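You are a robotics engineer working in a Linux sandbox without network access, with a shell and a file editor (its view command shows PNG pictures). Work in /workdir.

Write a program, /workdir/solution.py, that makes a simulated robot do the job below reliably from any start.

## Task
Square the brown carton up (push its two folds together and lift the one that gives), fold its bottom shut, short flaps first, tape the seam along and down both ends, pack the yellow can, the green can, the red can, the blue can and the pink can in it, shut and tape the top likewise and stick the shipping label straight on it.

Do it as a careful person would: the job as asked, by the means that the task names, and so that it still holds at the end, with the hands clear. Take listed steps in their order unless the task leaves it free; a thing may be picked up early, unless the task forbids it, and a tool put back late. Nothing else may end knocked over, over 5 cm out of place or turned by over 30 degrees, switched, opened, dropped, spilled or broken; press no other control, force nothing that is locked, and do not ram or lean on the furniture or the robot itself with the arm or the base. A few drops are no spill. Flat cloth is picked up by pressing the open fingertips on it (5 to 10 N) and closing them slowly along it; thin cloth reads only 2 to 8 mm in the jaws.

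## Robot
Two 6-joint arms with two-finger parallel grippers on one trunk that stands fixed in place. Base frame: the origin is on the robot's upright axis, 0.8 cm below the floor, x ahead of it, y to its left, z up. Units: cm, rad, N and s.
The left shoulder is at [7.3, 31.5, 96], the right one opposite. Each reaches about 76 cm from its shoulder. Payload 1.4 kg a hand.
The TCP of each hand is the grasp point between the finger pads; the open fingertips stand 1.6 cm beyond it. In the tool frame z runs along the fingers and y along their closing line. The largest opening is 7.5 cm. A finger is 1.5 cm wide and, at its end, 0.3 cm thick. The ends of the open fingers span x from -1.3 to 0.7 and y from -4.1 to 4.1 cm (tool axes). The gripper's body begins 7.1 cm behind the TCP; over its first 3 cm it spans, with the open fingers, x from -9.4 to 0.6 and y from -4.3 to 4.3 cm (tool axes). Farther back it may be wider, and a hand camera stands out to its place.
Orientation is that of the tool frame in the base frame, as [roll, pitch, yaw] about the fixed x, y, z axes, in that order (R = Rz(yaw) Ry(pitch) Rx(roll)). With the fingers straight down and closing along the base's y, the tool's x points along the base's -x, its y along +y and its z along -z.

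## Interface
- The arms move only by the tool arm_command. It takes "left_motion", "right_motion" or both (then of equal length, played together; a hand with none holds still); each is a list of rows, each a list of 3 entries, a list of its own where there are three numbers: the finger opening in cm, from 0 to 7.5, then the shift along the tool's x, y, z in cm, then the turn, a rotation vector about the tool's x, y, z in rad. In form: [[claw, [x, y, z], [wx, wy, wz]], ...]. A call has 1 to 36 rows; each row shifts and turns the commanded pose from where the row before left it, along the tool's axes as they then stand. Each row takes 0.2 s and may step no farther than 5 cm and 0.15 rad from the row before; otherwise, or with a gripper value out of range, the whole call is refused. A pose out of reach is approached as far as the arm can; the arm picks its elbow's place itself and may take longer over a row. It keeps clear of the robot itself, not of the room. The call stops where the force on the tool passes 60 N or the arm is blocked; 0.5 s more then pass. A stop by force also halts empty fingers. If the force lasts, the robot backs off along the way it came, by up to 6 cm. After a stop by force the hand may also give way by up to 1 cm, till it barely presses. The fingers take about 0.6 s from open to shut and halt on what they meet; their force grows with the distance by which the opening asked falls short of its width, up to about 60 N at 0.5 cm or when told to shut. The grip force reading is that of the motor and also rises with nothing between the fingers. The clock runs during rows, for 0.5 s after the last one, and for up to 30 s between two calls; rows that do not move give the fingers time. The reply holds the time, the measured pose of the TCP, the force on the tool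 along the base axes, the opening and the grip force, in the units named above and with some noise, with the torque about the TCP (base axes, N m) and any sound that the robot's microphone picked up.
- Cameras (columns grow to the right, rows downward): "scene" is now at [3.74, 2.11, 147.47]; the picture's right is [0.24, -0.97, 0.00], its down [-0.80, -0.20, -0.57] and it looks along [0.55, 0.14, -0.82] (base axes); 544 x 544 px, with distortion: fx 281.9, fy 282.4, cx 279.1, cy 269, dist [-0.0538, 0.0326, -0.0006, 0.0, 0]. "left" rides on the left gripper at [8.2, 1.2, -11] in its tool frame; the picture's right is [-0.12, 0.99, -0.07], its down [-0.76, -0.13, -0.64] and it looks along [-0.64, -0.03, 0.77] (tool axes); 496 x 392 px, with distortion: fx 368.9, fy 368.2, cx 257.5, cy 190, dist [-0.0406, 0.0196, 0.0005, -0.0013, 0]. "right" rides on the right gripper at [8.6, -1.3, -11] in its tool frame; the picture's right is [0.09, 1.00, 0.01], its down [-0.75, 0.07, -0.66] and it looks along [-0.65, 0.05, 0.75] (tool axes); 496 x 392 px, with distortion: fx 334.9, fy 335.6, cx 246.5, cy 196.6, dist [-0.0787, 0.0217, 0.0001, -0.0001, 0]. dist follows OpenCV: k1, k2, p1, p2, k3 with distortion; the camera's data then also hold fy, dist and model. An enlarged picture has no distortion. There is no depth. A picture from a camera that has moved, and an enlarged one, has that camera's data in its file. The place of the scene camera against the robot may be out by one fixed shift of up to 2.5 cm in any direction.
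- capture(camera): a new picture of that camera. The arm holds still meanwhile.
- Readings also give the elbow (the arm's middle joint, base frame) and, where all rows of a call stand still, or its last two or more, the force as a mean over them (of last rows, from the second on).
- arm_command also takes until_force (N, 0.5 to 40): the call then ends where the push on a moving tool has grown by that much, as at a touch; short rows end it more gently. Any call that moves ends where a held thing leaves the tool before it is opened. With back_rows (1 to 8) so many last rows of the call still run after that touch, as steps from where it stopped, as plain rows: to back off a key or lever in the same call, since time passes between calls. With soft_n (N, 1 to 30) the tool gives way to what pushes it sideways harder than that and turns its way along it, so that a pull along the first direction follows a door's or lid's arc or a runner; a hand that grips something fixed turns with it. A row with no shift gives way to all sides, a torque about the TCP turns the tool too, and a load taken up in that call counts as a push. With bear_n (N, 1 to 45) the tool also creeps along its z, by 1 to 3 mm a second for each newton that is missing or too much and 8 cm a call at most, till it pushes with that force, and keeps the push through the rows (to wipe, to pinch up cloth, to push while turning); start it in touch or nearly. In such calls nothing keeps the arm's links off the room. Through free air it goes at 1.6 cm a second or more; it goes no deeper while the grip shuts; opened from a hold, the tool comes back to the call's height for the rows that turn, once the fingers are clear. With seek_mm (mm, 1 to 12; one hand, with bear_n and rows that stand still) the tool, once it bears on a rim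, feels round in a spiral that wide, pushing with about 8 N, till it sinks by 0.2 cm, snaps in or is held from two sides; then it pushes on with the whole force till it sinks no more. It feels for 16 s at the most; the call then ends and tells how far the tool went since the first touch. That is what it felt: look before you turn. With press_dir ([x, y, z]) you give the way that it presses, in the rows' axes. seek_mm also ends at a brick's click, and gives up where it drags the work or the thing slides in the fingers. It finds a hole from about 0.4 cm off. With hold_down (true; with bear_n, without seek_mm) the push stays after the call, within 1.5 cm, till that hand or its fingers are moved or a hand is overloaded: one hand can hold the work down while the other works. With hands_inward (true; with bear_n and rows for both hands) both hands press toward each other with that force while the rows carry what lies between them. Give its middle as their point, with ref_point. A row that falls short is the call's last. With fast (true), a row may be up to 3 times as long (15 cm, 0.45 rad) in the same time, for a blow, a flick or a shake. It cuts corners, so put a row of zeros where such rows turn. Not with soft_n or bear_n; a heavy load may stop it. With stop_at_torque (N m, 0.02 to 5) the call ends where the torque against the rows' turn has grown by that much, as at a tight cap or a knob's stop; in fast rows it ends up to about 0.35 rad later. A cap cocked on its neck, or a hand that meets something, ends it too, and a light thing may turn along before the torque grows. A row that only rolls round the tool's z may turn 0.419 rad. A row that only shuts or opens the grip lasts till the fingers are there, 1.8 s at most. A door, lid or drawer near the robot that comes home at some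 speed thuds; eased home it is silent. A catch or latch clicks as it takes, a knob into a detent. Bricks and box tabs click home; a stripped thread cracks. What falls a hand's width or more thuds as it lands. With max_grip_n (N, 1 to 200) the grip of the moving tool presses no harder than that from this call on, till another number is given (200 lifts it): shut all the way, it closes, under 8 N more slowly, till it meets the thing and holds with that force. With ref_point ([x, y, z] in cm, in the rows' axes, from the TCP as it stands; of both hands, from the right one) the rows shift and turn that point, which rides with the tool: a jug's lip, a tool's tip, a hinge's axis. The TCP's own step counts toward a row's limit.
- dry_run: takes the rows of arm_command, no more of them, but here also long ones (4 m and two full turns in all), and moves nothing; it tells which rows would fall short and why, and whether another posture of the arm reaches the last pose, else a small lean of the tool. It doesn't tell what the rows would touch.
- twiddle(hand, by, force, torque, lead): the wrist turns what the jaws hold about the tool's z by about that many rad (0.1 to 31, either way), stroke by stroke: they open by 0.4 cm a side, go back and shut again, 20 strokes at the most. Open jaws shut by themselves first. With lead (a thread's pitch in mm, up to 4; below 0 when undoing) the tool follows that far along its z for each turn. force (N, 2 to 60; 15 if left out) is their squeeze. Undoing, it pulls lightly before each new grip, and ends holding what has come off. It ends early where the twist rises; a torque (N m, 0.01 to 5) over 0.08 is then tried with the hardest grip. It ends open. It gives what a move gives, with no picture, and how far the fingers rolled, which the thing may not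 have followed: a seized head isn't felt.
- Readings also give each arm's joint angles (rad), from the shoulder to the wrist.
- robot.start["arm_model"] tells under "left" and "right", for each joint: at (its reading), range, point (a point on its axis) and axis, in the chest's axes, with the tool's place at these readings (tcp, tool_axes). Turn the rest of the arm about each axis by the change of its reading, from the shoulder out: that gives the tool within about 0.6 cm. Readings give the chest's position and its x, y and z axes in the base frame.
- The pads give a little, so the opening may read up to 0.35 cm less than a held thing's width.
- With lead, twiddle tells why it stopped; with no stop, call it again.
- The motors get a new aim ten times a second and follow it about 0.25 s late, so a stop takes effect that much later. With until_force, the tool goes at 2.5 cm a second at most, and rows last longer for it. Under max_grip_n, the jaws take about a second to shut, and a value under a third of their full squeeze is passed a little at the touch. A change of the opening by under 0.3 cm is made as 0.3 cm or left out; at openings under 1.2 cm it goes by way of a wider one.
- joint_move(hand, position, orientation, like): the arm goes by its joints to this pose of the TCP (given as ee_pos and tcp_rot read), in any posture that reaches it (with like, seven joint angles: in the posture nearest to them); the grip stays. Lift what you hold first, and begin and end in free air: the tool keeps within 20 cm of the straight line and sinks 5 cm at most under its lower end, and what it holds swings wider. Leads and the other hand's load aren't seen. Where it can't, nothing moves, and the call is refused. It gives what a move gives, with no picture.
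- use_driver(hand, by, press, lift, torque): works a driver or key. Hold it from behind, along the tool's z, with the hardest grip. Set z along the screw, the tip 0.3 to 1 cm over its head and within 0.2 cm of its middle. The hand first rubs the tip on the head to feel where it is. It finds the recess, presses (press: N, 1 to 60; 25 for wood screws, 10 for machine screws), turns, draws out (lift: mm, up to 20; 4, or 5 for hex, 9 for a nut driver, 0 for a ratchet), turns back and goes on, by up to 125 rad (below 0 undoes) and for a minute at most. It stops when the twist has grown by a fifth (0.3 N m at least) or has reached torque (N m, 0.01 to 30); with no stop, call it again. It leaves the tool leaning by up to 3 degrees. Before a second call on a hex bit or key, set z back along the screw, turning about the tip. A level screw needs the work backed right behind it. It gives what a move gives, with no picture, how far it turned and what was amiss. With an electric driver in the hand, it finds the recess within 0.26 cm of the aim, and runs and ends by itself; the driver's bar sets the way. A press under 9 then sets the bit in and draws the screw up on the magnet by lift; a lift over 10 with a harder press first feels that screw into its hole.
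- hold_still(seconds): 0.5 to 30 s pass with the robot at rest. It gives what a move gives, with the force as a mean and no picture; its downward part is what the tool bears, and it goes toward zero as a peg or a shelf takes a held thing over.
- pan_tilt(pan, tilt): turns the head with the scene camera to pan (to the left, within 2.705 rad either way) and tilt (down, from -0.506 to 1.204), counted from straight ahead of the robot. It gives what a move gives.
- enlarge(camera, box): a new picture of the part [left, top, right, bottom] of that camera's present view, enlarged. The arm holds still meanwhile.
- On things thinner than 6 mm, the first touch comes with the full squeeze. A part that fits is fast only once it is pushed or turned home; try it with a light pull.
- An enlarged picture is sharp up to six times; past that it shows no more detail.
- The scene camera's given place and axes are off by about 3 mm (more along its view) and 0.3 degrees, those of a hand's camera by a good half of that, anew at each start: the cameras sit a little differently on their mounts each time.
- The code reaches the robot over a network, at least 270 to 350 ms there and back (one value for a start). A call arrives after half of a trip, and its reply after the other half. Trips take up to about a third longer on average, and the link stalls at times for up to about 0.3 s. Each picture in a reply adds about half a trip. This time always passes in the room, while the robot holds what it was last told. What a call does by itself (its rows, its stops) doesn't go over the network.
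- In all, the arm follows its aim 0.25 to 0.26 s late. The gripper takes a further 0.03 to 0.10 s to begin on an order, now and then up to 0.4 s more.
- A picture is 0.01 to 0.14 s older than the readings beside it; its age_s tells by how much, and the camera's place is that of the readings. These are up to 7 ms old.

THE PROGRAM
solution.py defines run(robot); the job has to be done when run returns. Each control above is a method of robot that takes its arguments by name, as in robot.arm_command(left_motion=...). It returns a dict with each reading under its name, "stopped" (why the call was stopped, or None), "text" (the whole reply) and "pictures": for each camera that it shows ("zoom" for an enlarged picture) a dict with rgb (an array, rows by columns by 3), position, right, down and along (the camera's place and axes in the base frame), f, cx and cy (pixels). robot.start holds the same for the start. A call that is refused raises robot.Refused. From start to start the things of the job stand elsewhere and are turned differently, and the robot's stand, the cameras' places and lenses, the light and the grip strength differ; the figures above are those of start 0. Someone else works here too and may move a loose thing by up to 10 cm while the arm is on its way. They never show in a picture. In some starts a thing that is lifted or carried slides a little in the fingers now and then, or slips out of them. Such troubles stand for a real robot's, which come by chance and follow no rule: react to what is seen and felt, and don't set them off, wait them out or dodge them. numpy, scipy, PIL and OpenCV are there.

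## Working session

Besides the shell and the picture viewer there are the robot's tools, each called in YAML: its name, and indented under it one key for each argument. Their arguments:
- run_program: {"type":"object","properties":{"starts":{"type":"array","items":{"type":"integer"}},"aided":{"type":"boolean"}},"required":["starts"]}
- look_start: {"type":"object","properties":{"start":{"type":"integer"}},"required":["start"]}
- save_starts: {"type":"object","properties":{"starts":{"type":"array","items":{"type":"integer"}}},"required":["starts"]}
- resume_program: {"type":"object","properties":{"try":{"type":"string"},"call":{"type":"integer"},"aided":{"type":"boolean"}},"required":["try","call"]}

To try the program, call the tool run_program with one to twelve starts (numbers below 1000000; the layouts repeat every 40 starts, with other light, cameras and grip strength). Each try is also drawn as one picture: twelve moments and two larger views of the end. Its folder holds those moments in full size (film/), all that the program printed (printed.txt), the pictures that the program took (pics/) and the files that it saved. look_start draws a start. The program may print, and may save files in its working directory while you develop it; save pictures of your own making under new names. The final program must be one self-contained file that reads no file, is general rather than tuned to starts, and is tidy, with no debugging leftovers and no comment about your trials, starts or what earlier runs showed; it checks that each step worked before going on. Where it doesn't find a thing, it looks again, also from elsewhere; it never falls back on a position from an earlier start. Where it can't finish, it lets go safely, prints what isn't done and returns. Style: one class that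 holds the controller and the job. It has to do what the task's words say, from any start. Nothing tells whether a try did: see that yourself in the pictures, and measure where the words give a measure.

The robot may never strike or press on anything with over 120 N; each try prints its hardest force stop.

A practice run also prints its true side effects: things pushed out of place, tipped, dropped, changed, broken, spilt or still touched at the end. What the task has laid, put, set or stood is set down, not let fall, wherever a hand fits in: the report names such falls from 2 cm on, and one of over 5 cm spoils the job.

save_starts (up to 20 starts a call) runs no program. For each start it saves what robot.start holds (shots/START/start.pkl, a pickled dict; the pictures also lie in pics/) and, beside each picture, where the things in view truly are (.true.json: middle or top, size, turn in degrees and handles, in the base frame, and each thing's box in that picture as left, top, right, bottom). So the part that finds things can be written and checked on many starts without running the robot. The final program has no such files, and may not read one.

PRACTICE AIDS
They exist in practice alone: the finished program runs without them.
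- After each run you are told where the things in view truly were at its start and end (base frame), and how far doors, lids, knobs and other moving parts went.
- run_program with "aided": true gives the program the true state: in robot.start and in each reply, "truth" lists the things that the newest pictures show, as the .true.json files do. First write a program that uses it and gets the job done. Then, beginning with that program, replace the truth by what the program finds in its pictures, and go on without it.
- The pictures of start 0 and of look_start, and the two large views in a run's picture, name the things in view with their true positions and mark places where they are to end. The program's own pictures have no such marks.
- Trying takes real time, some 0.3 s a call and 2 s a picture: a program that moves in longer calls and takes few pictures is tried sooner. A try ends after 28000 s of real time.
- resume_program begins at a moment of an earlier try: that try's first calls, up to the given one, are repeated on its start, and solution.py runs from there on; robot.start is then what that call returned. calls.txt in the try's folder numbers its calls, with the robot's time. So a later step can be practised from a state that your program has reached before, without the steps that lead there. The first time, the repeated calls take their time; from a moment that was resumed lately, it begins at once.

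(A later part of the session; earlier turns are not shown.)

run_program:
  starts: [327,336,360,364,365,366,368,369,372,374,375,377]
  aided: true

```text
start 327: the program ran to its end; ended at 1314 s after 610 calls; force stops 0; side effects: none; picture: runs/127_start327/film.png
truly, at the start (base frame, cm): brown carton middle [49.4, 20.3, 73.4], turned -84.0 degrees; yellow can middle [48.7, 48.4, 77.8], turned -160.0 degrees; brown carton inside top [44.4, 19.8, 81.0], turned -84.0 degrees; green can middle [66.0, 38.5, 77.8], turned 158.0 degrees; red can middle [66.9, 28.9, 77.8], turned -152.0 degrees; blue can middle [48.6, 56.9, 77.8], turned -87.0 degrees; pink can middle [63.0, 48.5, 77.8], turned 120.0 degrees; shipping label middle [65.7, -23.8, 80.7], turned -84.0 degrees; red tape gun middle [48.3, -24.7, 76.1], turned -114.0 degrees; label feeder middle [68.3, -23.6, 76.9], turned -84.0 degrees; brown carton back bottom flap middle [41.5, 4.5, 74.3], turned to 0.0 degrees (shut 90.0, open 0.0); brown carton right wall middle [51.1, 2.4, 73.6], turned to 2.0 degrees (shut 90.0, open 0.0); brown carton back wall middle [50.8, 5.4, 74.3], turned to 178.0 degrees (shut 90.0, open 0.0); brown carton right top flap middle [60.1, 3.2, 73.6], turned to -0.0 degrees (shut 90.0, open 0.0); brown carton back top flap middle [60.2, 6.3, 74.3], turned to 0.0 degrees (shut 90.0, open 0.0)
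truly, at the end (base frame, cm): brown carton middle [41.6, -7.1, 78.9], turned 165.0 degrees; yellow can middle [48.5, -3.9, 78.6], turned 132.0 degrees; green can middle [41.8, -3.2, 78.4], turned 173.0 degrees; red can middle [35.3, -1.2, 78.6], turned 14.0 degrees; blue can middle [47.7, 3.6, 78.5], turned -161.0 degrees; pink can middle [39.7, 5.1, 78.6], turned -25.0 degrees; shipping label middle [41.7, -2.4, 84.8], turned -106.0 degrees; red tape gun middle [49.8, -24.3, 76.1], turned -128.0 degrees
truly, parts that move: brown carton back bottom flap turns from 90 (shut) to 0 (open) degrees: 0 at the start, -13.4 to 90.5 on the way, 90 at the end; brown carton right wall turns from 90 (shut) to 0 (open) degrees: 2 at the start, 2 to 135 on the way, 87.4 at the end; brown carton back wall turns from 90 (shut) to 0 (open) degrees: 178 at the start, 45 to 178 on the way, 92.6 at the end; brown carton right top flap turns from 90 (shut) to 0 (open) degrees: -0 at the start, -0 to 95.6 on the way, 89.9 at the end; brown carton back top flap turns from 90 (shut) to 0 (open) degrees: 0 at the start, -12.7 to 90.3 on the way, 90.2 at the end; brown carton left bottom flap turns from 90 (shut) to 0 (open) degrees: 0 at the start, -0.5 to 162.2 on the way, 89.7 at the end; brown carton left wall turns from 90 (shut) to 0 (open) degrees: 2 at the start, 2 to 135 on the way, 87.4 at the end; brown carton left top flap turns from 90 (shut) to 0 (open) degrees: 0 at the start, -0.7 to 95.5 on the way, 89.9 at the end
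Trying again: the tape gun slipped out of the hand.
Trying again: the pink can slipped out of the hand.
The carton is packed, taped and labelled.

start 336: the program ran to its end; ended at 1214 s after 561 calls; force stops 0; side effects: none; picture: runs/127_start336/film.png
truly, at the start (base frame, cm): brown carton middle [49.9, 18.9, 75.0], turned -84.0 degrees; yellow can middle [31.2, 44.3, 79.1], turned 76.0 degrees; brown carton inside top [45.0, 18.4, 82.7], turned -84.0 degrees; green can middle [47.8, 35.2, 79.1], turned 11.0 degrees; red can middle [67.5, 46.1, 79.1], turned 113.0 degrees; blue can middle [65.7, 28.0, 79.1], turned -128.0 degrees; pink can middle [44.9, 42.0, 79.1], turned 171.0 degrees; brown carton back bottom flap middle [42.2, 3.0, 75.9], turned to 0.0 degrees (shut 90.0, open 0.0); brown carton left bottom flap middle [40.6, 20.9, 75.7], turned to 0.0 degrees (shut 90.0, open 0.0); brown carton front bottom flap middle [40.6, 17.9, 75.0], turned to 0.0 degrees (shut 90.0, open 0.0); brown carton left wall middle [49.6, 21.9, 75.7], turned to 2.0 degrees (shut 90.0, open 0.0); brown carton back wall middle [51.5, 4.0, 75.9], turned to 178.0 degrees (shut 90.0, open 0.0); brown carton left top flap middle [58.5, 22.9, 75.7], turned to 0.0 degrees (shut 90.0, open 0.0); brown carton back top flap middle [60.9, 5.0, 75.9], turned to 0.0 degrees (shut 90.0, open 0.0); red tape gun middle [49.7, -25.0, 77.7], turned -112.0 degrees
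truly, at the end (base frame, cm): brown carton middle [44.5, -6.1, 80.6], turned 166.0 degrees; yellow can middle [50.9, -2.5, 79.8], turned 96.0 degrees; green can middle [44.8, -1.4, 79.4], turned 88.0 degrees; red can middle [38.1, 0.1, 79.8], turned -169.0 degrees; pink can middle [42.3, 6.3, 79.8], turned 158.0 degrees; shipping label middle [46.6, -2.0, 86.3], turned -102.0 degrees; red tape gun middle [48.1, -23.3, 77.7], turned -103.0 degrees
truly, parts that move: brown carton back bottom flap turns from 90 (shut) to 0 (open) degrees: 0 at the start, -12.3 to 90.4 on the way, 90 at the end; brown carton left bottom flap turns from 90 (shut) to 0 (open) degrees: 0 at the start, -0.2 to 161.9 on the way, 89.7 at the end; brown carton front bottom flap turns from 90 (shut) to 0 (open) degrees: 0 at the start, -12.9 to 90.4 on the way, 90 at the end; brown carton left wall turns from 90 (shut) to 0 (open) degrees: 2 at the start, 2 to 135 on the way, 87.4 at the end; brown carton back wall turns from 90 (shut) to 0 (open) degrees: 178 at the start, 45 to 178 on the way, 92.6 at the end; brown carton left top flap turns from 90 (shut) to 0 (open) degrees: 0 at the start, -1.1 to 101.9 on the way, 89.9 at the end; brown carton back top flap turns from 90 (shut) to 0 (open) degrees: 0 at the start, -13.3 to 90.3 on the way, 90.2 at the end; brown carton front top flap turns from 90 (shut) to 0 (open) degrees: 0 at the start, -12.5 to 90.6 on the way, 90.2 at the end
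The carton is packed, taped and labelled.

start 360: the program ran to its end; ended at 1289 s after 574 calls; force stops 0; side effects: none; picture: runs/127_start360/film.png
truly, at the start (base frame, cm): yellow can middle [70.8, 23.1, 78.9], turned -8.0 degrees; brown carton inside top [47.7, 11.4, 82.6], turned -113.0 degrees; green can middle [45.0, 26.4, 78.9], turned 112.0 degrees; red can middle [62.0, 33.3, 78.9], turned -85.0 degrees; blue can middle [42.2, 44.9, 78.9], turned -5.0 degrees; pink can middle [60.8, 46.1, 78.9], turned 63.0 degrees; brown carton back bottom flap middle [37.8, -0.7, 75.9], turned to 0.0 degrees (shut 90.0, open 0.0); brown carton back wall middle [46.5, -4.4, 75.9], turned to 178.0 degrees (shut 90.0, open 0.0); brown carton front bottom flap middle [43.7, 13.1, 74.9], turned to 0.0 degrees (shut 90.0, open 0.0); brown carton left bottom flap middle [45.2, 15.7, 75.6], turned to 0.0 degrees (shut 90.0, open 0.0); brown carton back top flap middle [55.1, -8.0, 75.9], turned to 0.0 degrees (shut 90.0, open 0.0); brown carton left wall middle [53.5, 12.2, 75.6], turned to 2.0 degrees (shut 90.0, open 0.0); red tape gun middle [47.3, -33.6, 77.7], turned -20.0 degrees; brown carton front top flap middle [60.9, 5.8, 74.9], turned to 0.0 degrees (shut 90.0, open 0.0); brown carton left top flap middle [61.8, 8.7, 75.6], turned to 0.0 degrees (shut 90.0, open 0.0)
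truly, at the end (base frame, cm): brown carton middle [40.4, -7.6, 80.5], turned 164.0 degrees; yellow can middle [46.7, -4.7, 79.6], turned -13.0 degrees; green can middle [40.7, -3.3, 79.3], turned -54.0 degrees; red can middle [34.2, -1.4, 79.7], turned -60.0 degrees; pink can middle [39.4, 5.1, 79.6], turned 107.0 degrees; shipping label middle [41.6, -2.8, 86.3], turned -104.0 degrees; red tape gun middle [47.0, -33.6, 77.7], turned -20.0 degrees
truly, parts that move: brown carton back bottom flap turns from 90 (shut) to 0 (open) degrees: 0 at the start, -14.3 to 90.4 on the way, 90 at the end; brown carton back wall turns from 90 (shut) to 0 (open) degrees: 178 at the start, 45 to 178 on the way, 92.6 at the end; brown carton front bottom flap turns from 90 (shut) to 0 (open) degrees: 0 at the start, -12.6 to 90.4 on the way, 90 at the end; brown carton left bottom flap turns from 90 (shut) to 0 (open) degrees: 0 at the start, -0.4 to 160.6 on the way, 89.7 at the end; brown carton back top flap turns from 90 (shut) to 0 (open) degrees: 0 at the start, -13.5 to 90.3 on the way, 90.2 at the end; brown carton left wall turns from 90 (shut) to 0 (open) degrees: 2 at the start, 2 to 135 on the way, 87.4 at the end; brown carton front top flap turns from 90 (shut) to 0 (open) degrees: 0 at the start, -12.9 to 90.3 on the way, 90.2 at the end; brown carton left top flap turns from 90 (shut) to 0 (open) degrees: 0 at the start, -0.3 to 102.2 on the way, 89.9 at the end
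The carton is packed, taped and labelled.

start 364: the program ran to its end; ended at 1176 s after 545 calls; force stops 0; side effects: none; picture: runs/127_start364/film.png
truly, at the start (base frame, cm): yellow can middle [65.2, 25.2, 77.4], turned 109.0 degrees; brown carton inside top [39.7, 2.0, 81.0], turned -74.0 degrees; green can middle [46.4, 25.7, 77.4], turned -167.0 degrees; red can middle [43.1, 51.0, 77.4], turned -74.0 degrees; blue can middle [43.5, 36.7, 77.4], turned 105.0 degrees; pink can middle [65.1, 2.0, 77.4], turned -148.0 degrees; shipping label middle [59.0, -32.7, 80.7], turned -112.0 degrees; red tape gun middle [36.8, -39.0, 76.1], turned -72.0 degrees; brown carton right bottom flap middle [40.9, -16.4, 73.6], turned to -0.0 degrees (shut 90.0, open 0.0); brown carton back bottom flap middle [39.6, -13.6, 74.2], turned to 0.0 degrees (shut 90.0, open 0.0); label feeder middle [61.4, -33.7, 76.9], turned -112.0 degrees; brown carton back wall middle [48.6, -11.0, 74.2], turned to 178.0 degrees (shut 90.0, open 0.0)
truly, at the end (base frame, cm): brown carton middle [39.3, -7.4, 78.9], turned 166.0 degrees; yellow can middle [45.9, -3.8, 78.1], turned 107.0 degrees; green can middle [39.5, -2.4, 77.8], turned -59.0 degrees; red can middle [33.1, -0.7, 78.2], turned -6.0 degrees; blue can middle [45.4, 3.2, 78.1], turned 89.0 degrees; pink can middle [37.7, 5.4, 78.1], turned 117.0 degrees; shipping label middle [40.4, -3.1, 84.6], turned -102.0 degrees; red tape gun middle [36.9, -40.5, 76.1], turned -71.0 degrees; label feeder middle [61.4, -33.7, 76.9], turned -112.0 degrees
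truly, parts that move: brown carton right bottom flap turns from 90 (shut) to 0 (open) degrees: -0 at the start, -7.7 to 161 on the way, 89.7 at the end; brown carton back bottom flap turns from 90 (shut) to 0 (open) degrees: 0 at the start, -12.4 to 90.4 on the way, 90 at the end; brown carton back wall turns from 90 (shut) to 0 (open) degrees: 178 at the start, 45 to 178 on the way, 92.6 at the end; brown carton left bottom flap turns from 90 (shut) to 0 (open) degrees: 0 at the start, 0 to 160.8 on the way, 89.7 at the end; brown carton left wall turns from 90 (shut) to 0 (open) degrees: 2 at the start, 2 to 135 on the way, 87.4 at the end; brown carton front bottom flap turns from 90 (shut) to 0 (open) degrees: 0 at the start, -13.9 to 90.4 on the way, 90 at the end; brown carton left top flap turns from 90 (shut) to 0 (open) degrees: 0 at the start, -1.1 to 101.4 on the way, 89.9 at the end; brown carton front top flap turns from 90 (shut) to 0 (open) degrees: 0 at the start, -12.8 to 90.4 on the way, 90.2 at the end
The carton is packed, taped and labelled.

start 365: the program ran to its end; ended at 1243 s after 583 calls; force stops 0; side effects: none; picture: runs/127_start365/film.png
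truly, at the start (base frame, cm): brown carton middle [37.8, 4.3, 73.3], turned -36.0 degrees; yellow can middle [59.3, 34.1, 77.7], turned -52.0 degrees; brown carton inside top [34.9, 0.3, 81.0], turned -36.0 degrees; green can middle [55.3, 25.5, 77.7], turned 121.0 degrees; red can middle [58.0, 10.5, 77.7], turned 145.0 degrees; blue can middle [32.6, 46.6, 77.7], turned -113.0 degrees; pink can middle [41.3, 21.9, 77.7], turned -26.0 degrees; shipping label middle [50.1, -35.6, 80.6], turned -124.0 degrees; red tape gun middle [31.1, -38.6, 76.0], turned -80.0 degrees; label feeder middle [52.2, -37.0, 76.9], turned -124.0 degrees; brown carton left top flap middle [40.7, 13.4, 73.9], turned to 0.0 degrees (shut 90.0, open 0.0); brown carton left wall middle [35.4, 6.1, 73.9], turned to 2.0 degrees (shut 90.0, open 0.0); brown carton front top flap middle [43.4, 11.9, 73.3], turned to 0.0 degrees (shut 90.0, open 0.0); brown carton left bottom flap middle [30.1, -1.1, 73.9], turned to 0.0 degrees (shut 90.0, open 0.0); brown carton back bottom flap middle [44.4, -12.1, 74.2], turned to 0.0 degrees (shut 90.0, open 0.0); brown carton right bottom flap middle [47.0, -13.6, 73.5], turned to -0.0 degrees (shut 90.0, open 0.0)
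truly, at the end (base frame, cm): brown carton middle [39.2, -6.9, 78.8], turned 163.0 degrees; yellow can middle [45.4, -4.1, 78.4], turned -109.0 degrees; green can middle [39.4, -2.6, 78.1], turned -78.0 degrees; red can middle [32.6, -0.6, 78.4], turned 149.0 degrees; blue can middle [45.6, 3.3, 78.4], turned 110.0 degrees; pink can middle [38.3, 5.8, 78.4], turned -162.0 degrees; shipping label middle [40.2, -2.4, 84.6], turned -105.0 degrees; red tape gun middle [30.5, -39.9, 76.0], turned -81.0 degrees; label feeder middle [52.2, -37.0, 76.9], turned -124.0 degrees
truly, parts that move: brown carton left top flap turns from 90 (shut) to 0 (open) degrees: 0 at the start, -0.8 to 96.4 on the way, 89.9 at the end; brown carton left wall turns from 90 (shut) to 0 (open) degrees: 2 at the start, 2 to 135 on the way, 87.4 at the end; brown carton front top flap turns from 90 (shut) to 0 (open) degrees: 0 at the start, -12.6 to 90.5 on the way, 90.2 at the end; brown carton left bottom flap turns from 90 (shut) to 0 (open) degrees: 0 at the start, -0.5 to 161.4 on the way, 89.7 at the end; brown carton back bottom flap turns from 90 (shut) to 0 (open) degrees: 0 at the start, -13.4 to 90.4 on the way, 90 at the end; brown carton right bottom flap turns from 90 (shut) to 0 (open) degrees: -0 at the start, -7.3 to 159.6 on the way, 89.7 at the end; brown carton front bottom flap turns from 90 (shut) to 0 (open) degrees: 0 at the start, -12.9 to 90.4 on the way, 90 at the end; brown carton back top flap turns from 90 (shut) to 0 (open) degrees: 0 at the start, -13.6 to 90.3 on the way, 90.2 at the end
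Trying again: a move failed: out of reach.
Trying again: a move failed: out of reach.
The carton is packed, taped and labelled.

start 366: the program ran to its end; ended at 1335 s after 604 calls; force stops 0; side effects: none; picture: runs/127_start366/film.png
truly, at the start (base frame, cm): brown carton middle [41.2, 3.6, 74.5], turned -91.0 degrees; yellow can middle [44.5, 34.1, 79.1], turned -139.0 degrees; brown carton inside top [36.2, 3.7, 82.2], turned -91.0 degrees; green can middle [62.3, 2.8, 79.1], turned 131.0 degrees; red can middle [65.9, 26.8, 79.1], turned -118.0 degrees; blue can middle [65.2, 15.8, 79.1], turned -171.0 degrees; pink can middle [29.1, 25.1, 79.1], turned -180.0 degrees; shipping label middle [57.9, -34.4, 81.9], turned -82.0 degrees; red tape gun middle [34.1, -36.6, 77.2], turned -83.0 degrees; brown carton right bottom flap middle [31.8, -14.2, 74.8], turned to -0.0 degrees (shut 90.0, open 0.0); brown carton right wall middle [40.8, -14.4, 74.8], turned to 2.0 degrees (shut 90.0, open 0.0); brown carton back bottom flap middle [31.5, -11.2, 75.4], turned to 0.0 degrees (shut 90.0, open 0.0); label feeder middle [60.5, -34.0, 78.1], turned -82.0 degrees; brown carton back wall middle [40.9, -11.4, 75.4], turned to 178.0 degrees (shut 90.0, open 0.0); brown carton back top flap middle [50.3, -11.6, 75.4], turned to 0.0 degrees (shut 90.0, open 0.0)
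truly, at the end (base frame, cm): brown carton middle [39.6, -7.5, 80.1], turned 162.0 degrees; yellow can middle [45.9, -4.8, 79.8], turned -147.0 degrees; green can middle [40.2, -3.2, 79.6], turned 105.0 degrees; red can middle [33.3, -1.5, 79.8], turned 53.0 degrees; pink can middle [38.3, 4.3, 79.8], turned 43.0 degrees; shipping label middle [40.6, -3.0, 85.8], turned -108.0 degrees; red tape gun middle [33.2, -37.4, 77.2], turned -84.0 degrees; label feeder middle [60.5, -34.0, 78.1], turned -82.0 degrees
truly, parts that move: brown carton right bottom flap turns from 90 (shut) to 0 (open) degrees: -0 at the start, -6.8 to 159.7 on the way, 89.7 at the end; brown carton right wall turns from 90 (shut) to 0 (open) degrees: 2 at the start, 2 to 135 on the way, 87.4 at the end; brown carton back bottom flap turns from 90 (shut) to 0 (open) degrees: 0 at the start, -13.4 to 90.4 on the way, 90 at the end; brown carton back wall turns from 90 (shut) to 0 (open) degrees: 178 at the start, 45 to 178 on the way, 92.6 at the end; brown carton back top flap turns from 90 (shut) to 0 (open) degrees: 0 at the start, -12.3 to 90.3 on the way, 90.2 at the end; brown carton left wall turns from 90 (shut) to 0 (open) degrees: 2 at the start, 2 to 135 on the way, 87.4 at the end; brown carton left bottom flap turns from 90 (shut) to 0 (open) degrees: 0 at the start, -1.4 to 162 on the way, 89.7 at the end; brown carton left top flap turns from 90 (shut) to 0 (open) degrees: 0 at the start, -0.4 to 94.2 on the way, 89.9 at the end
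Trying again: a short flap does not fold.
The carton is packed, taped and labelled.

start 368: the program ran to its end; ended at 1367 s after 617 calls; force stops 2, the hardest at 63 N; side effects: none; picture: runs/127_start368/film.png
truly, at the start (base frame, cm): brown carton middle [39.5, 9.0, 75.0], turned -89.0 degrees; yellow can middle [56.9, 37.2, 79.2], turned 178.0 degrees; brown carton inside top [34.6, 9.0, 82.6], turned -89.0 degrees; green can middle [24.0, 31.6, 79.2], turned 72.0 degrees; red can middle [33.2, 29.1, 79.2], turned 147.0 degrees; blue can middle [55.2, 23.3, 79.2], turned 28.0 degrees; pink can middle [34.8, 39.0, 79.2], turned 38.0 degrees; shipping label middle [52.3, -36.3, 82.3], turned -89.0 degrees; red tape gun middle [34.5, -33.8, 77.7], turned -88.0 degrees; brown carton left bottom flap middle [30.5, 11.9, 75.6], turned to 0.0 degrees (shut 90.0, open 0.0); label feeder middle [54.9, -36.2, 78.5], turned -89.0 degrees; brown carton front bottom flap middle [30.1, 8.9, 75.0], turned to 0.0 degrees (shut 90.0, open 0.0); brown carton left wall middle [39.5, 12.0, 75.6], turned to 2.0 degrees (shut 90.0, open 0.0); brown carton right bottom flap middle [30.8, -9.1, 75.2], turned to -0.0 degrees (shut 90.0, open 0.0); brown carton left top flap middle [48.5, 12.2, 75.6], turned to 0.0 degrees (shut 90.0, open 0.0); brown carton right wall middle [39.8, -9.0, 75.2], turned to 2.0 degrees (shut 90.0, open 0.0)
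truly, at the end (base frame, cm): brown carton middle [39.3, -7.3, 80.5], turned 164.0 degrees; yellow can middle [45.9, -4.4, 79.9], turned 67.0 degrees; green can middle [39.8, -2.8, 79.5], turned 100.0 degrees; red can middle [33.1, -0.5, 79.9], turned 126.0 degrees; blue can middle [45.7, 3.3, 79.9], turned -63.0 degrees; pink can middle [38.0, 5.5, 79.9], turned -88.0 degrees; shipping label middle [40.0, -2.9, 86.3], turned -105.0 degrees; red tape gun middle [33.7, -35.1, 77.7], turned -88.0 degrees; label feeder middle [54.9, -36.2, 78.5], turned -89.0 degrees
truly, parts that move: brown carton left bottom flap turns from 90 (shut) to 0 (open) degrees: 0 at the start, -1 to 161.5 on the way, 89.7 at the end; brown carton front bottom flap turns from 90 (shut) to 0 (open) degrees: 0 at the start, -12 to 90.5 on the way, 90 at the end; brown carton left wall turns from 90 (shut) to 0 (open) degrees: 2 at the start, 2 to 135 on the way, 87.4 at the end; brown carton right bottom flap turns from 90 (shut) to 0 (open) degrees: -0 at the start, -7.2 to 160.9 on the way, 89.7 at the end; brown carton left top flap turns from 90 (shut) to 0 (open) degrees: 0 at the start, -1 to 99.5 on the way, 89.9 at the end; brown carton right wall turns from 90 (shut) to 0 (open) degrees: 2 at the start, 2 to 135 on the way, 87.4 at the end; brown carton back bottom flap turns from 90 (shut) to 0 (open) degrees: 0 at the start, -13.5 to 90.5 on the way, 90 at the end; brown carton back wall turns from 90 (shut) to 0 (open) degrees: 178 at the start, 45 to 178 on the way, 92.6 at the end
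Trying again: the red can slipped out of the hand.
Trying again: a move failed: stopped in row 15 (left hand): the force on the tool passed its limit at 63 N (the readings are from after the stop); the commanded pose is now the measured one.
Trying again: the red can slipped out of the hand.
Trying again: a move failed: stopped in row 15 (left hand): the force on the tool passed its limit at 60 N (the readings are from after the stop); the commanded pose is now the measured one.
The carton is packed, taped and labelled.

start 369: the program ran to its end; ended at 1388 s after 617 calls; force stops 0; side effects: none; picture: runs/127_start369/film.png
truly, at the start (base frame, cm): brown carton middle [40.6, 2.2, 73.5], turned -66.0 degrees; yellow can middle [50.9, 34.1, 77.8], turned -13.0 degrees; brown carton inside top [36.1, 0.2, 81.2], turned -66.0 degrees; green can middle [60.2, 37.1, 77.8], turned 149.0 degrees; red can middle [46.6, 18.7, 77.8], turned 171.0 degrees; blue can middle [63.8, 11.6, 77.8], turned -129.0 degrees; pink can middle [43.0, 37.8, 77.8], turned 167.0 degrees; shipping label middle [54.2, -33.4, 80.8], turned -92.0 degrees; red tape gun middle [38.8, -35.9, 76.2], turned -70.0 degrees; brown carton right bottom flap middle [39.6, -17.9, 73.8], turned to -0.0 degrees (shut 90.0, open 0.0); label feeder middle [56.8, -33.5, 77.1], turned -92.0 degrees; brown carton back bottom flap middle [38.0, -15.3, 74.4], turned to 0.0 degrees (shut 90.0, open 0.0); brown carton back wall middle [46.6, -11.5, 74.4], turned to 178.0 degrees (shut 90.0, open 0.0)
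truly, at the end (base frame, cm): brown carton middle [40.4, -7.1, 79.1], turned 163.0 degrees; yellow can middle [47.4, -4.3, 78.6], turned 31.0 degrees; green can middle [41.1, -2.1, 78.2], turned -48.0 degrees; red can middle [34.0, -0.3, 78.6], turned 30.0 degrees; blue can middle [46.8, 3.6, 78.5], turned -88.0 degrees; pink can middle [39.5, 5.5, 78.6], turned 19.0 degrees; shipping label middle [40.9, -2.8, 84.8], turned -106.0 degrees; red tape gun middle [38.3, -36.3, 76.2], turned -70.0 degrees; label feeder middle [56.8, -33.5, 77.1], turned -92.0 degrees
truly, parts that move: brown carton right bottom flap turns from 90 (shut) to 0 (open) degrees: -0 at the start, -7.3 to 160.7 on the way, 89.7 at the end; brown carton back bottom flap turns from 90 (shut) to 0 (open) degrees: 0 at the start, -14.8 to 90.4 on the way, 90 at the end; brown carton back wall turns from 90 (shut) to 0 (open) degrees: 178 at the start, 45 to 178 on the way, 92.6 at the end; brown carton left top flap turns from 90 (shut) to 0 (open) degrees: 0 at the start, -0.2 to 97.5 on the way, 89.9 at the end; brown carton front top flap turns from 90 (shut) to 0 (open) degrees: 0 at the start, -13.3 to 90.4 on the way, 90.2 at the end; brown carton left wall turns from 90 (shut) to 0 (open) degrees: 2 at the start, 2 to 135 on the way, 87.4 at the end; brown carton back top flap turns from 90 (shut) to 0 (open) degrees: 0 at the start, -13.3 to 90.3 on the way, 90.2 at the end; brown carton left bottom flap turns from 90 (shut) to 0 (open) degrees: 0 at the start, -0.6 to 161 on the way, 89.7 at the end
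Trying again: the yellow can slipped out of the hand.
The carton is packed, taped and labelled.

start 372: the program ran to its end; ended at 745 s after 388 calls; force stops 0; side effects: none; picture: runs/127_start372/film.png
truly, at the start (base frame, cm): brown carton middle [36.4, 8.4, 74.0], turned -97.0 degrees; yellow can middle [54.5, 35.7, 77.9], turned 81.0 degrees; brown carton inside top [31.5, 9.0, 81.7], turned -97.0 degrees; green can middle [38.1, 37.9, 77.9], turned -135.0 degrees; red can middle [30.1, 40.6, 77.9], turned -71.0 degrees; blue can middle [40.4, 30.1, 77.9], turned 77.0 degrees; pink can middle [30.3, 30.3, 77.9], turned -152.0 degrees; brown carton back bottom flap middle [25.2, -5.3, 74.9], turned to 0.0 degrees (shut 90.0, open 0.0); brown carton back wall middle [34.5, -6.5, 74.9], turned to 178.0 degrees (shut 90.0, open 0.0); brown carton front bottom flap middle [27.1, 9.6, 74.0], turned to 0.0 degrees (shut 90.0, open 0.0); brown carton left bottom flap middle [27.8, 12.5, 74.7], turned to 0.0 degrees (shut 90.0, open 0.0); brown carton left wall middle [36.8, 11.4, 74.7], turned to 2.0 degrees (shut 90.0, open 0.0); brown carton back top flap middle [43.8, -7.6, 74.9], turned to 0.0 degrees (shut 90.0, open 0.0); brown carton front top flap middle [45.7, 7.2, 74.0], turned to 0.0 degrees (shut 90.0, open 0.0); brown carton left top flap middle [45.7, 10.3, 74.7], turned to 0.0 degrees (shut 90.0, open 0.0); red tape gun middle [32.2, -35.5, 76.7], turned -82.0 degrees
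truly, at the end (base frame, cm): brown carton middle [35.8, 0.0, 79.6], turned 162.0 degrees; yellow can middle [60.8, 36.7, 77.9], turned 80.0 degrees; brown carton inside top [38.2, 7.3, 74.6], turned 162.0 degrees; green can middle [38.1, 37.9, 77.9], turned -135.0 degrees; red can middle [30.1, 40.6, 77.9], turned -71.0 degrees; blue can middle [45.4, 45.8, 77.9], turned 7.0 degrees; pink can middle [23.4, 31.8, 77.9], turned -172.0 degrees; shipping label middle [55.4, -33.8, 81.3], turned -89.0 degrees; red tape gun middle [31.7, -35.8, 76.7], turned -83.0 degrees; brown carton back top flap middle [39.8, 14.6, 88.9], turned to 3.9 degrees (shut 90.0, open 0.0); label feeder middle [58.0, -33.7, 77.6], turned -89.0 degrees; brown carton right top flap middle [27.7, 10.7, 88.6], turned to 0.3 degrees (shut 90.0, open 0.0)
truly, parts that move: brown carton back bottom flap turns from 90 (shut) to 0 (open) degrees: 0 at the start, -14.6 to 90.4 on the way, 90.3 at the end; brown carton back wall turns from 90 (shut) to 0 (open) degrees: 178 at the start, 45 to 178 on the way, 92.6 at the end; brown carton front bottom flap turns from 90 (shut) to 0 (open) degrees: 0 at the start, -14.4 to 90.4 on the way, 90.3 at the end; brown carton left bottom flap turns from 90 (shut) to 0 (open) degrees: 0 at the start, -1.2 to 160.6 on the way, 90.2 at the end; brown carton left wall turns from 90 (shut) to 0 (open) degrees: 2 at the start, 2 to 135 on the way, 87.4 at the end; brown carton back top flap turns from 90 (shut) to 0 (open) degrees: 0 at the start, -0.1 to 8.4 on the way, 3.9 at the end; brown carton front top flap turns from 90 (shut) to 0 (open) degrees: 0 at the start, -4.2 to 1.4 on the way, -0.7 at the end; brown carton left top flap turns from 90 (shut)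 to 0 (open) degrees: 0 at the start, -0.1 to 0 on the way, -0.1 at the end
Trying again: the fingers missed the yellow can.
Trying again: a short flap does not go down.
Trying again: no hand gets at the yellow can.
Trying again: no hand gets at the yellow can.
Trying again: no hand gets at the yellow can.
Stopped: no hand gets at the yellow can. Not done: packing the cans, folding the top shut, taping the top, putting the tape gun back, sticking the label on.

start 374: the program ran to its end; ended at 1202 s after 536 calls; force stops 0; side effects: none; picture: runs/127_start374/film.png
truly, at the start (base frame, cm): brown carton middle [49.0, 7.0, 75.0], turned -85.0 degrees; yellow can middle [49.8, 36.6, 79.2], turned 68.0 degrees; brown carton inside top [44.1, 6.6, 82.7], turned -85.0 degrees; green can middle [34.9, 44.9, 79.2], turned -22.0 degrees; red can middle [54.7, 22.9, 79.2], turned -141.0 degrees; blue can middle [22.3, 40.4, 79.2], turned -94.0 degrees; pink can middle [31.1, 25.6, 79.2], turned 150.0 degrees; brown carton back bottom flap middle [40.9, -8.7, 75.9], turned to 0.0 degrees (shut 90.0, open 0.0); brown carton front bottom flap middle [39.7, 6.2, 75.0], turned to 0.0 degrees (shut 90.0, open 0.0); brown carton left bottom flap middle [39.8, 9.2, 75.6], turned to 0.0 degrees (shut 90.0, open 0.0); brown carton right bottom flap middle [41.6, -11.7, 75.3], turned to -0.0 degrees (shut 90.0, open 0.0); brown carton back wall middle [50.3, -8.0, 75.9], turned to 178.0 degrees (shut 90.0, open 0.0); brown carton left wall middle [48.8, 10.0, 75.6], turned to 2.0 degrees (shut 90.0, open 0.0); brown carton back top flap middle [59.6, -7.2, 75.9], turned to 0.0 degrees (shut 90.0, open 0.0); brown carton left top flap middle [57.7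, 10.7, 75.6], turned to 0.0 degrees (shut 90.0, open 0.0); brown carton front top flap middle [58.4, 7.8, 75.0], turned to 0.0 degrees (shut 90.0, open 0.0)
truly, at the end (base frame, cm): brown carton middle [38.7, -7.5, 80.6], turned 166.0 degrees; yellow can middle [45.3, -4.1, 79.9], turned -56.0 degrees; green can middle [38.9, -3.0, 79.5], turned -38.0 degrees; red can middle [32.3, -1.3, 79.9], turned -80.0 degrees; blue can middle [44.3, 2.7, 79.9], turned 153.0 degrees; pink can middle [36.5, 4.3, 79.9], turned 26.0 degrees; shipping label middle [39.3, -2.9, 86.3], turned -103.0 degrees; red tape gun middle [32.6, -34.5, 77.7], turned -93.0 degrees; label feeder middle [52.8, -36.9, 78.6], turned -90.0 degrees
truly, parts that move: brown carton back bottom flap turns from 90 (shut) to 0 (open) degrees: 0 at the start, -13.1 to 90.4 on the way, 90 at the end; brown carton front bottom flap turns from 90 (shut) to 0 (open) degrees: 0 at the start, -12.6 to 90.4 on the way, 90 at the end; brown carton left bottom flap turns from 90 (shut) to 0 (open) degrees: 0 at the start, -0.2 to 161.1 on the way, 89.7 at the end; brown carton right bottom flap turns from 90 (shut) to 0 (open) degrees: -0 at the start, -7.5 to 160.5 on the way, 89.7 at the end; brown carton back wall turns from 90 (shut) to 0 (open) degrees: 178 at the start, 45 to 178 on the way, 92.6 at the end; brown carton left wall turns from 90 (shut) to 0 (open) degrees: 2 at the start, 2 to 135 on the way, 87.4 at the end; brown carton back top flap turns from 90 (shut) to 0 (open) degrees: 0 at the start, -12.7 to 90.3 on the way, 90.2 at the end; brown carton left top flap turns from 90 (shut) to 0 (open) degrees: 0 at the start, -1.2 to 100.2 on the way, 89.9 at the end
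The carton is packed, taped and labelled.

start 375: the program ran to its end; ended at 1278 s after 591 calls; force stops 0; side effects: none; picture: runs/127_start375/film.png
truly, at the start (base frame, cm): brown carton middle [40.0, -1.0, 74.8], turned -80.0 degrees; yellow can middle [64.1, 26.9, 78.9], turned 140.0 degrees; brown carton inside top [35.1, -1.9, 82.5], turned -80.0 degrees; green can middle [34.6, 19.1, 78.9], turned 94.0 degrees; red can middle [68.6, 0.1, 78.9], turned -40.0 degrees; blue can middle [55.4, 17.2, 78.9], turned -127.0 degrees; pink can middle [64.1, 14.2, 78.9], turned 118.0 degrees; brown carton front bottom flap middle [30.7, -2.7, 74.8], turned to 0.0 degrees (shut 90.0, open 0.0); brown carton left bottom flap middle [30.6, 0.4, 75.5], turned to 0.0 degrees (shut 90.0, open 0.0); brown carton back bottom flap middle [33.5, -17.4, 75.7], turned to 0.0 degrees (shut 90.0, open 0.0); brown carton left wall middle [39.4, 2.0, 75.5], turned to 2.0 degrees (shut 90.0, open 0.0); brown carton back wall middle [42.7, -15.7, 75.7], turned to 178.0 degrees (shut 90.0, open 0.0); brown carton left top flap middle [48.3, 3.6, 75.5], turned to 0.0 degrees (shut 90.0, open 0.0); brown carton front top flap middle [49.2, 0.7, 74.8], turned to 0.0 degrees (shut 90.0, open 0.0); brown carton back top flap middle [51.9, -14.0, 75.7], turned to 0.0 degrees (shut 90.0, open 0.0)
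truly, at the end (base frame, cm): brown carton middle [39.2, -7.5, 80.4], turned 166.0 degrees; yellow can middle [46.1, -4.7, 79.6], turned 124.0 degrees; green can middle [39.3, -3.3, 79.2], turned -38.0 degrees; red can middle [32.5, -1.9, 79.6], turned 160.0 degrees; pink can middle [37.4, 5.2, 79.6], turned 154.0 degrees; shipping label middle [39.8, -3.0, 86.1], turned -103.0 degrees; red tape gun middle [52.0, -42.1, 77.5], turned -68.0 degrees
truly, parts that move: brown carton front bottom flap turns from 90 (shut) to 0 (open) degrees: 0 at the start, -11.6 to 90.6 on the way, 90 at the end; brown carton left bottom flap turns from 90 (shut) to 0 (open) degrees: 0 at the start, -0.7 to 161.3 on the way, 89.7 at the end; brown carton back bottom flap turns from 90 (shut) to 0 (open) degrees: 0 at the start, -13.3 to 90.6 on the way, 90 at the end; brown carton left wall turns from 90 (shut) to 0 (open) degrees: 2 at the start, 2 to 135 on the way, 87.4 at the end; brown carton back wall turns from 90 (shut) to 0 (open) degrees: 178 at the start, 45 to 178 on the way, 92.6 at the end; brown carton left top flap turns from 90 (shut) to 0 (open) degrees: 0 at the start, -0.8 to 102.3 on the way, 89.9 at the end; brown carton front top flap turns from 90 (shut) to 0 (open) degrees: 0 at the start, -13.2 to 90.3 on the way, 90.2 at the end; brown carton back top flap turns from 90 (shut) to 0 (open) degrees: 0 at the start, -13.1 to 90.3 on the way, 90.2 at the end
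Trying again: the red can slipped out of the hand.
The carton is packed, taped and labelled.

start 377: the program ran to its end; ended at 1269 s after 582 calls; force stops 0; side effects: none; picture: runs/127_start377/film.png
truly, at the start (base frame, cm): brown carton middle [41.4, 14.9, 73.7], turned -66.0 degrees; yellow can middle [30.0, 31.1, 78.3], turned 98.0 degrees; brown carton inside top [36.8, 13.0, 81.4], turned -66.0 degrees; green can middle [62.9, 29.4, 78.3], turned 171.0 degrees; red can middle [47.0, 51.2, 78.3], turned 102.0 degrees; blue can middle [37.6, 34.3, 78.3], turned -157.0 degrees; pink can middle [64.2, 17.7, 78.3], turned -7.0 degrees; brown carton back bottom flap middle [38.8, -2.5, 74.6], turned to 0.0 degrees (shut 90.0, open 0.0); brown carton left bottom flap middle [31.9, 14.1, 74.4], turned to 0.0 degrees (shut 90.0, open 0.0); brown carton front bottom flap middle [32.8, 11.2, 73.7], turned to 0.0 degrees (shut 90.0, open 0.0); brown carton left wall middle [40.2, 17.7, 74.4], turned to 2.0 degrees (shut 90.0, open 0.0); brown carton back wall middle [47.4, 1.2, 74.6], turned to 178.0 degrees (shut 90.0, open 0.0); brown carton left top flap middle [48.4, 21.3, 74.4], turned to 0.0 degrees (shut 90.0, open 0.0); brown carton front top flap middle [50.0, 18.7, 73.7], turned to 0.0 degrees (shut 90.0, open 0.0); brown carton back top flap middle [56.0, 5.0, 74.6], turned to 0.0 degrees (shut 90.0, open 0.0); red tape gun middle [42.2, -34.0, 76.5], turned -89.0 degrees
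truly, at the end (base frame, cm): brown carton middle [44.7, -0.9, 79.3], turned -163.0 degrees; yellow can middle [47.9, 5.6, 79.0], turned -169.0 degrees; green can middle [42.5, 3.5, 78.6], turned -138.0 degrees; red can middle [35.6, 1.6, 79.0], turned -87.0 degrees; pink can middle [36.7, 9.3, 79.0], turned -89.0 degrees; shipping label middle [43.1, 3.6, 85.1], turned -72.0 degrees; red tape gun middle [41.2, -34.5, 76.5], turned -88.0 degrees
truly, parts that move: brown carton back bottom flap turns from 90 (shut) to 0 (open) degrees: 0 at the start, -12.8 to 90.4 on the way, 90 at the end; brown carton left bottom flap turns from 90 (shut) to 0 (open) degrees: 0 at the start, -0.5 to 161.9 on the way, 89.7 at the end; brown carton front bottom flap turns from 90 (shut) to 0 (open) degrees: 0 at the start, -12.9 to 90.4 on the way, 90 at the end; brown carton left wall turns from 90 (shut) to 0 (open) degrees: 2 at the start, 2 to 135 on the way, 87.4 at the end; brown carton back wall turns from 90 (shut) to 0 (open) degrees: 178 at the start, 45 to 178 on the way, 92.6 at the end; brown carton left top flap turns from 90 (shut) to 0 (open) degrees: 0 at the start, -1.1 to 94.8 on the way, 89.9 at the end; brown carton front top flap turns from 90 (shut) to 0 (open) degrees: 0 at the start, -13 to 90.3 on the way, 90.2 at the end; brown carton back top flap turns from 90 (shut) to 0 (open) degrees: 0 at the start, -13 to 90.3 on the way, 90.2 at the end
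Trying again: the red can is out of reach.
The carton is packed, taped and labelled.
```

```bash
cd /workdir; grep -n "yellow\|TROUBLE\|CHECKPOINT\|blue\|pink" runs/127_start372/log.txt | cut -c1-150 | head -60; cat src/40_cans.py
```

```text
21:[90] SEARCH yellow can
22:[92] see yellow can [54.2  35.4  78.4   0.    0.    2.65  9.  ] 0.7 off [-0.3 -0.3  0.8  0. ]
30:[96] SEARCH blue can
31:[98] see blue can [40.2  29.9  78.4   0.    0.    2.65  9.  ] 0.74 off [-0.2 -0.2  0.8  0. ]
33:[98] SEARCH pink can
34:[100] see pink can [30.3  30.3  78.4   0.    0.    2.65  9.  ] 0.83 off [-0.  -0.   0.8  0. ]
36:[101] see yellow can [54.8  35.7  78.4   0.    0.    2.82  8.28] 0.75 off [ 0.3 -0.   0.1  0. ]
39:[104] see blue can [40.5  30.1  78.4   0.    0.    2.61  8.24] 0.84 off [0.1 0.  0.  0. ]
40:[105] see pink can [30.5  30.5  78.4   0.    0.    2.65  8.16] 0.93 off [ 0.2  0.2 -0.   0. ]
41:[105] CHECKPOINT lay_carton_open  t 143.5
42:[105] place [40.    8.   73.89] -97.0 {'leaflet': 1.8, 'yellow': -0.4, 'blue': -1.9, 'pink': -1.6}
43:[107] see yellow can [54.9  36.1  78.    0.    0.    2.71  8.26] 0.88 off [0.4 0.4 0.1 0. ]
45:[110] TROUBLE the fingers missed the yellow can
52:[122] SEARCH yellow can
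53:[124] see yellow can [60.9  36.5  78.    0.    0.    2.71  8.26] 0.56 off [ 0.1 -0.2  0.1  0. ]
55:[124] CHECKPOINT lay_carton_open  t 185.7
56:[124] place [40.    8.   73.89] -97.0 {'leaflet': 1.8, 'blue': -1.9, 'pink': -1.6, 'yellow': 1.4}
57:[126] see pink can [30.9  30.5  78.    0.    0.    2.71  8.26] 0.8 off [0.6 0.2 0.1 0. ]
59:[135] see blue can [41.   30.2  78.    0.    0.    2.71  8.26] 0.72 off [0.6 0.1 0.1 0. ]
67:[152] CHECKPOINT room t 244.2
76:[167] CHECKPOINT stand_carton_up  t 277.6
79:[177] CHECKPOINT true_carton_up  t 302.4
83:[188] CHECKPOINT fold_bottom_short_flaps  t 325.3
91:[207] TROUBLE a short flap does not go down
96:[219] CHECKPOINT fold_bottom_short_flaps  t 388.1
108:[246] CHECKPOINT fold_bottom_long_flaps  t 458.1
122:[275] CHECKPOINT tape  t 520.5
150:[318] CHECKPOINT turn_carton_over  t 622.0
157:[329] CHECKPOINT turn_carton  t 655.0
160:[338] CHECKPOINT pack_can yellow t 674.7
161:[340] see blue can [48.   42.2  77.9   0.    0.    2.71  8.26] 0.8 off [0.7 0.3 0.1 0. ]
163:[347] TROUBLE no hand gets at the yellow can
170:[359] CHECKPOINT pack_can yellow t 707.6
171:[359] TROUBLE no hand gets at the yellow can
178:[370] CHECKPOINT pack_can yellow t 720.1
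179:[370] TROUBLE no hand gets at the yellow can
186:[381] CHECKPOINT pack_can yellow t 732.6
187:[381] TROUBLE no hand gets at the yellow can
188:[381] FAILED | no hand gets at the yellow can
189:[388] CHECKPOINT end t 745.0

    # ------------------------------------------------------------------ cans

    def can_at(self, spot, axis):
        """The pose of a can that stands or lies on the table with its middle over a spot."""
        level = self.table + np.interp(axis[2], (0, 1), (self.can_radius, self.can_height / 2))
        return vec(*spot[:2], level) + axis * self.can_height / 2, frame(axis, Z + X / 100)

    def note_can(self, colour, pose):
        half = vec(self.can_radius, self.can_radius, self.can_height / 2)
        self.cans[colour], self.obstacles[colour] = pose, (pose[0] - pose[1] @ (half * Z), pose[1], half)

    @staticmethod
    def at_can(heading, tilt, opening=7.5):
        """The aim (can frame) with the finger pads just below the shoulder."""
        axes = downward(rad(heading), tilt)
        return -(2.1 + abs(tilt) / 50) * Z - axes[:, 2], axes, opening, NIL

    @staticmethod
    def before_can(aim):
        """The aim from which the hand's camera sees the can that it is about to grip."""
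        return changed(aim, aim[1] @ vec(3, 0, -6) + 1.5 * Z)

    def can_grasp(self, hand, colour, pose, tilts, lift=3):
        """The best tilt and aim for a can in a pose, or None."""
        choice = []
        for tilt, heading in product(tilts, range(0, 360, 10)):
            aim = placed(pose, self.at_can(heading, tilt))
            askew, margin = abs(aim[1][2, 1]), self.margin(hand, aim, changed(aim, lift * Z))
            if askew < 0.6 and margin > 0.1:
                gap = min(self.gaps(self.balls_at(hand, aim, self.before_can(aim)), colour).values())
                if gap > -0.3:
                    choice.append((min(gap, 1.5) + 3 * min(margin, 0.5) - abs(tilt - 15) / 40 - 4 * askew, tilt, aim))
        return max(choice, key=lambda entry: entry[0])[1:] if choice else None

    def see_can_from(self, hand, colour):
        """Gives how far the can is from where it was thought to be. A level view tells little of its distance."""
        (top, axes), ahead = self.cans[colour], self.aim[hand][1][:, 2] * LEVEL
        self.see_can(colour, hand)
        shift = self.cans[colour][0] - top
        if norm(shift) > 4:
            self.see_can(colour, 'scene')
        else:
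            self.note_can(colour, (top + shift - ahead * (shift @ ahead), axes))
        return self.cans[colour][0] - top

    def go_to_can(self, hand, colour, tilt):
        """Takes the hand before a can, following it if it has been moved, and gives the aim for gripping it."""
        for _ in range(4):
            pose = self.cans[colour]
            grasp = self.can_grasp(hand, colour, pose, [tilt], 12) or self.can_grasp(hand, colour, pose, [tilt], 0)
            if grasp is None:
                raise RuntimeError(f'the {colour} can is out of reach')
            self.travel(hand, self.before_can(grasp[1]))
            shift = self.see_can_from(hand, colour) if stands(pose) else NIL
            if norm(shift) < 1.5:
                self.travel(hand, self.before_can(changed(grasp[1], shift)))
                return changed(grasp[1], shift)
        del self.obstacles[colour]
        raise RuntimeError(f'the {colour} can is not where it seemed to be')

    def take_can(self, hand, colour, tilt):
        """Grips a can and gives the aim in which it was gripped."""
        self.park(OTHER[hand])
        aim = self.go_to_can(hand, colour, tilt)
        top, middle = ((pose[0] - aim[0]) @ aim[1] for pose in (self.cans[colour], self.obstacles.pop(colour)))
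        self.move(**{hand: [changed(aim, 4.5 * Z), aim]})
        self.grip(0, hand)
        self.show('gripped', [hand])  #DEV
        if abs(self.opening(hand) - 2 * self.can_radius) > 0.8:
            raise RuntimeError(f'the fingers missed the {colour} can')
        axis = np.linspace(top, 2 * middle - top, 5)
        self.held[hand] = {'name': f'{colour} can', 'from': aim, 'middle': middle, 'tip': axis[4], 'weight': 2,
                           'balls': np.c_[axis[1:4], [self.can_radius + 0.4] * 3]}
        return aim

    def set_can_down(self, hand, colour, aim, opening):
        self.move(step=0.8, **{hand: [changed(aim, 1.2 * Z, 0), changed(aim, -0.1 * Z, 0, -2 * Z)]})
        middle = aim[0] + aim[1] @ self.held[hand]['middle']
        self.note_can(colour, self.can_at(middle, unit(middle - self.tip(hand, aim))))
        self.held[hand] = None
        self.move(dwell=3, **{hand: changed(aim, opening=opening)})

    def free_spots(self, colour, zone, reach):
        """Free spots for a can outside a zone of balls, the handiest first, and whether the way to each is free."""
        here = self.obstacles[colour][0] * LEVEL
        spots = np.array([(x, y, 0) for x in range(22, 68, 2) for y in range(-16, 70, 2)
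                          if (y > 20 or x > 60) and self.inside_table((x, y)) > 6])
        boxes = [box for name, box in self.obstacles.items() if name not in (colour, 'table')]
        ways = np.linspace(here, spots, 25) + (self.table + 2.5) * Z
        room = np.min([box_gap(ways, box) for box in boxes], axis=0) - self.can_radius
        free, allowed = room.min(0) > np.minimum(room[0], 1) - 0.1, (room[-1] > 2) & (norm(spots - here, axis=1) > 3)
        for height in (1, 5, 9):
            gaps = norm(spots[:, None] + (self.table + height) * Z - zone[0], axis=-1) - zone[1]
            allowed &= (gaps > self.can_radius + 2.5).all(1)
        cost = (norm(spots - here, axis=1) + 25 * ~free + 10 * np.maximum(4.5 - room[-1], 0)
                + 2 * np.maximum(norm(spots - ARMS['left'][1] * LEVEL, axis=1) - reach, 0))
        return [(spots[i], free[i]) for i in np.argsort(cost) if allowed[i]]

    def way_to_shift_can(self, colour, zone):
        """How to stand a can on a free spot outside a zone of balls, if possible where it can be gripped for packing.

        Else it is brought nearer to the left arm; a lying one is turned so that it can be stood up next.
        """
        def tilts_at(hand, pose, tilts):
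            return [tilt for tilt in tilts if self.can_grasp(hand, colour, pose, [tilt])]

        lying = turn(2, rad(vec(180, 150, 210, 120, 240, 90, 270))) @ X
        for hand, reach, axes, next_tilts in (('left', 44, [Z], SLOTS[colour][3:4]), ('left', 60, [Z], (15, 45, 55)),
                                              ('right', 62, [Z], (45, 55)), ('left', 34, lying, (55, -55)),
                                              ('left', 34, -lying, (90, -90))):
            tilts = tilts_at(hand, self.cans[colour], CAN_TILTS)
            for (spot, way_free), axis in product(self.free_spots(colour, zone, reach) if tilts else (), axes):
                goal = self.can_at(spot, axis)
                grasp = self.can_grasp(hand, colour, self.cans[colour], tilts_at(hand, goal, tilts))
                if grasp and tilts_at('left', goal, next_tilts):
                    return hand, colour, grasp[0], goal, way_free
        return None

    def shift_can(self, colour, zone):
        """Takes a can to a better spot. While no hand gets at it, its neighbours are put aside, the nearest first."""
        middle = self.obstacles[colour][0]
        wider = np.vstack([zone[0], middle]), np.r_[zone[1], 8]
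        near = {name: norm(self.obstacles[name][0] - middle) for name in SLOTS if name not in self.packed}
        for name in sorted((name for name in near if near[name] < 15), key=near.get):
            if name != colour and (way := self.way_to_shift_can(name, wider)):
                self.carry_can(*way)
            if way := self.way_to_shift_can(colour, zone):
                return self.carry_can(*way)
        raise RuntimeError(f'no hand gets at the {colour} can')

    def get_can_ready(self, colour):
        """Gets it to stand where it can be gripped for packing. An empty carton that is in the way gives room."""
        place = self.on_bench(*PACKING_PLACE)
        zone = vec(place[0] - 6 * Z), vec(11)
        for _ in range(4):
            if stands(self.cans[colour]) and self.can_grasp('left', colour, self.cans[colour], SLOTS[colour][3:4], 12):
                break
            if not self.packed and box_gap(self.cans[colour][0], self.obstacles['carton']) < 10 \
                    and not self.way_to_shift_can(colour, zone):
                self.turn_carton(self.on_bench(-5, -4, -18))
            self.shift_can(colour, zone)
        if not self.packed:
            self.turn_carton(place)

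    def carry_can(self, hand, colour, tilt, goal, way_free):
        """Takes a can to a pose; one that stays upright goes just above the table where the way is free."""
        pose = self.cans[colour]
        start, end = self.take_can(hand, colour, tilt), self.can_grasp(hand, colour, goal, [tilt])[1]
        postures = np.linspace(*(inverse(self.arm[hand], *aim[:2])[0] for aim in (start, end)), 9)
        way = [(p + 1.8 * Z, downward(yaw_of(forward(self.arm[hand], q)), tilt), 0, NIL)
               for p, q in zip(np.linspace(start[0], end[0], 9), postures)]
        if way_free and stands(pose) and stands(goal) and apart(self.cans[colour], pose) < 1 \
                and self.margin(hand, *way) > 0.05 and min(self.gaps(self.balls_at(hand, start, *way)).values()) > -0.3:
            self.move(step=2.5, **{hand: way})
        else:
            self.nudge(hand, 11 * Z)
            self.travel(hand, changed(end, 11 * Z, 0))
        self.set_can_down(hand, colour, end, 7.5)
        self.nudge(hand, 7 * Z)

    def pack_can(self, colour):
        def over_slot(rise, opening=0):
            """High up, the arm does not reach with its fingers straight down, so that the can goes in aslant."""
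            high, leant = np.interp(rise, (10, 20), (0, 1)), turn(0, -rad(lean))
            top = vec(x, y, 2 * BOARD - HEIGHT + self.can_radius * np.sin(rad(lean))) + leant @ Z * self.can_height
            slant = turn(1, -high * rad(max(20 - tilt, 0))) @ leant
            return placed((top * vec(1 - high / 2, 1 - high, 1) + rise * Z, slant), self.at_can(heading, tilt, opening))

        x, y, heading, tilt, lean = SLOTS[colour]
        self.get_can_ready(colour)
        self.take_can('left', colour, tilt)
        loose = self.opening('left') + 0.9
        self.nudge('left', 11 * Z, 2.5)
        self.approach(left=lambda: over_slot(20.5))
        self.picture('left')  #DEV
        self.move(self.carton, left=[over_slot(rise) for rise in (20, 10)], step=2)
        self.move(self.carton, left=over_slot(2), step=1)
        self.snap('in', self.carton[0]); self.show('in', ['left'])  #DEV
        self.expect(f'the {colour} can does not go into the carton', 'left', within=3.5)
        self.set_can_down('left', colour, placed(self.carton, over_slot(0)), loose)
        del self.obstacles[colour]
        self.show('set', ['left'])  #DEV
        self.move(self.carton, left=[over_slot(rise, loose) for rise in (1, 2, 3, 10, 15)], step=2)
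        self.packed.append(colour)
```

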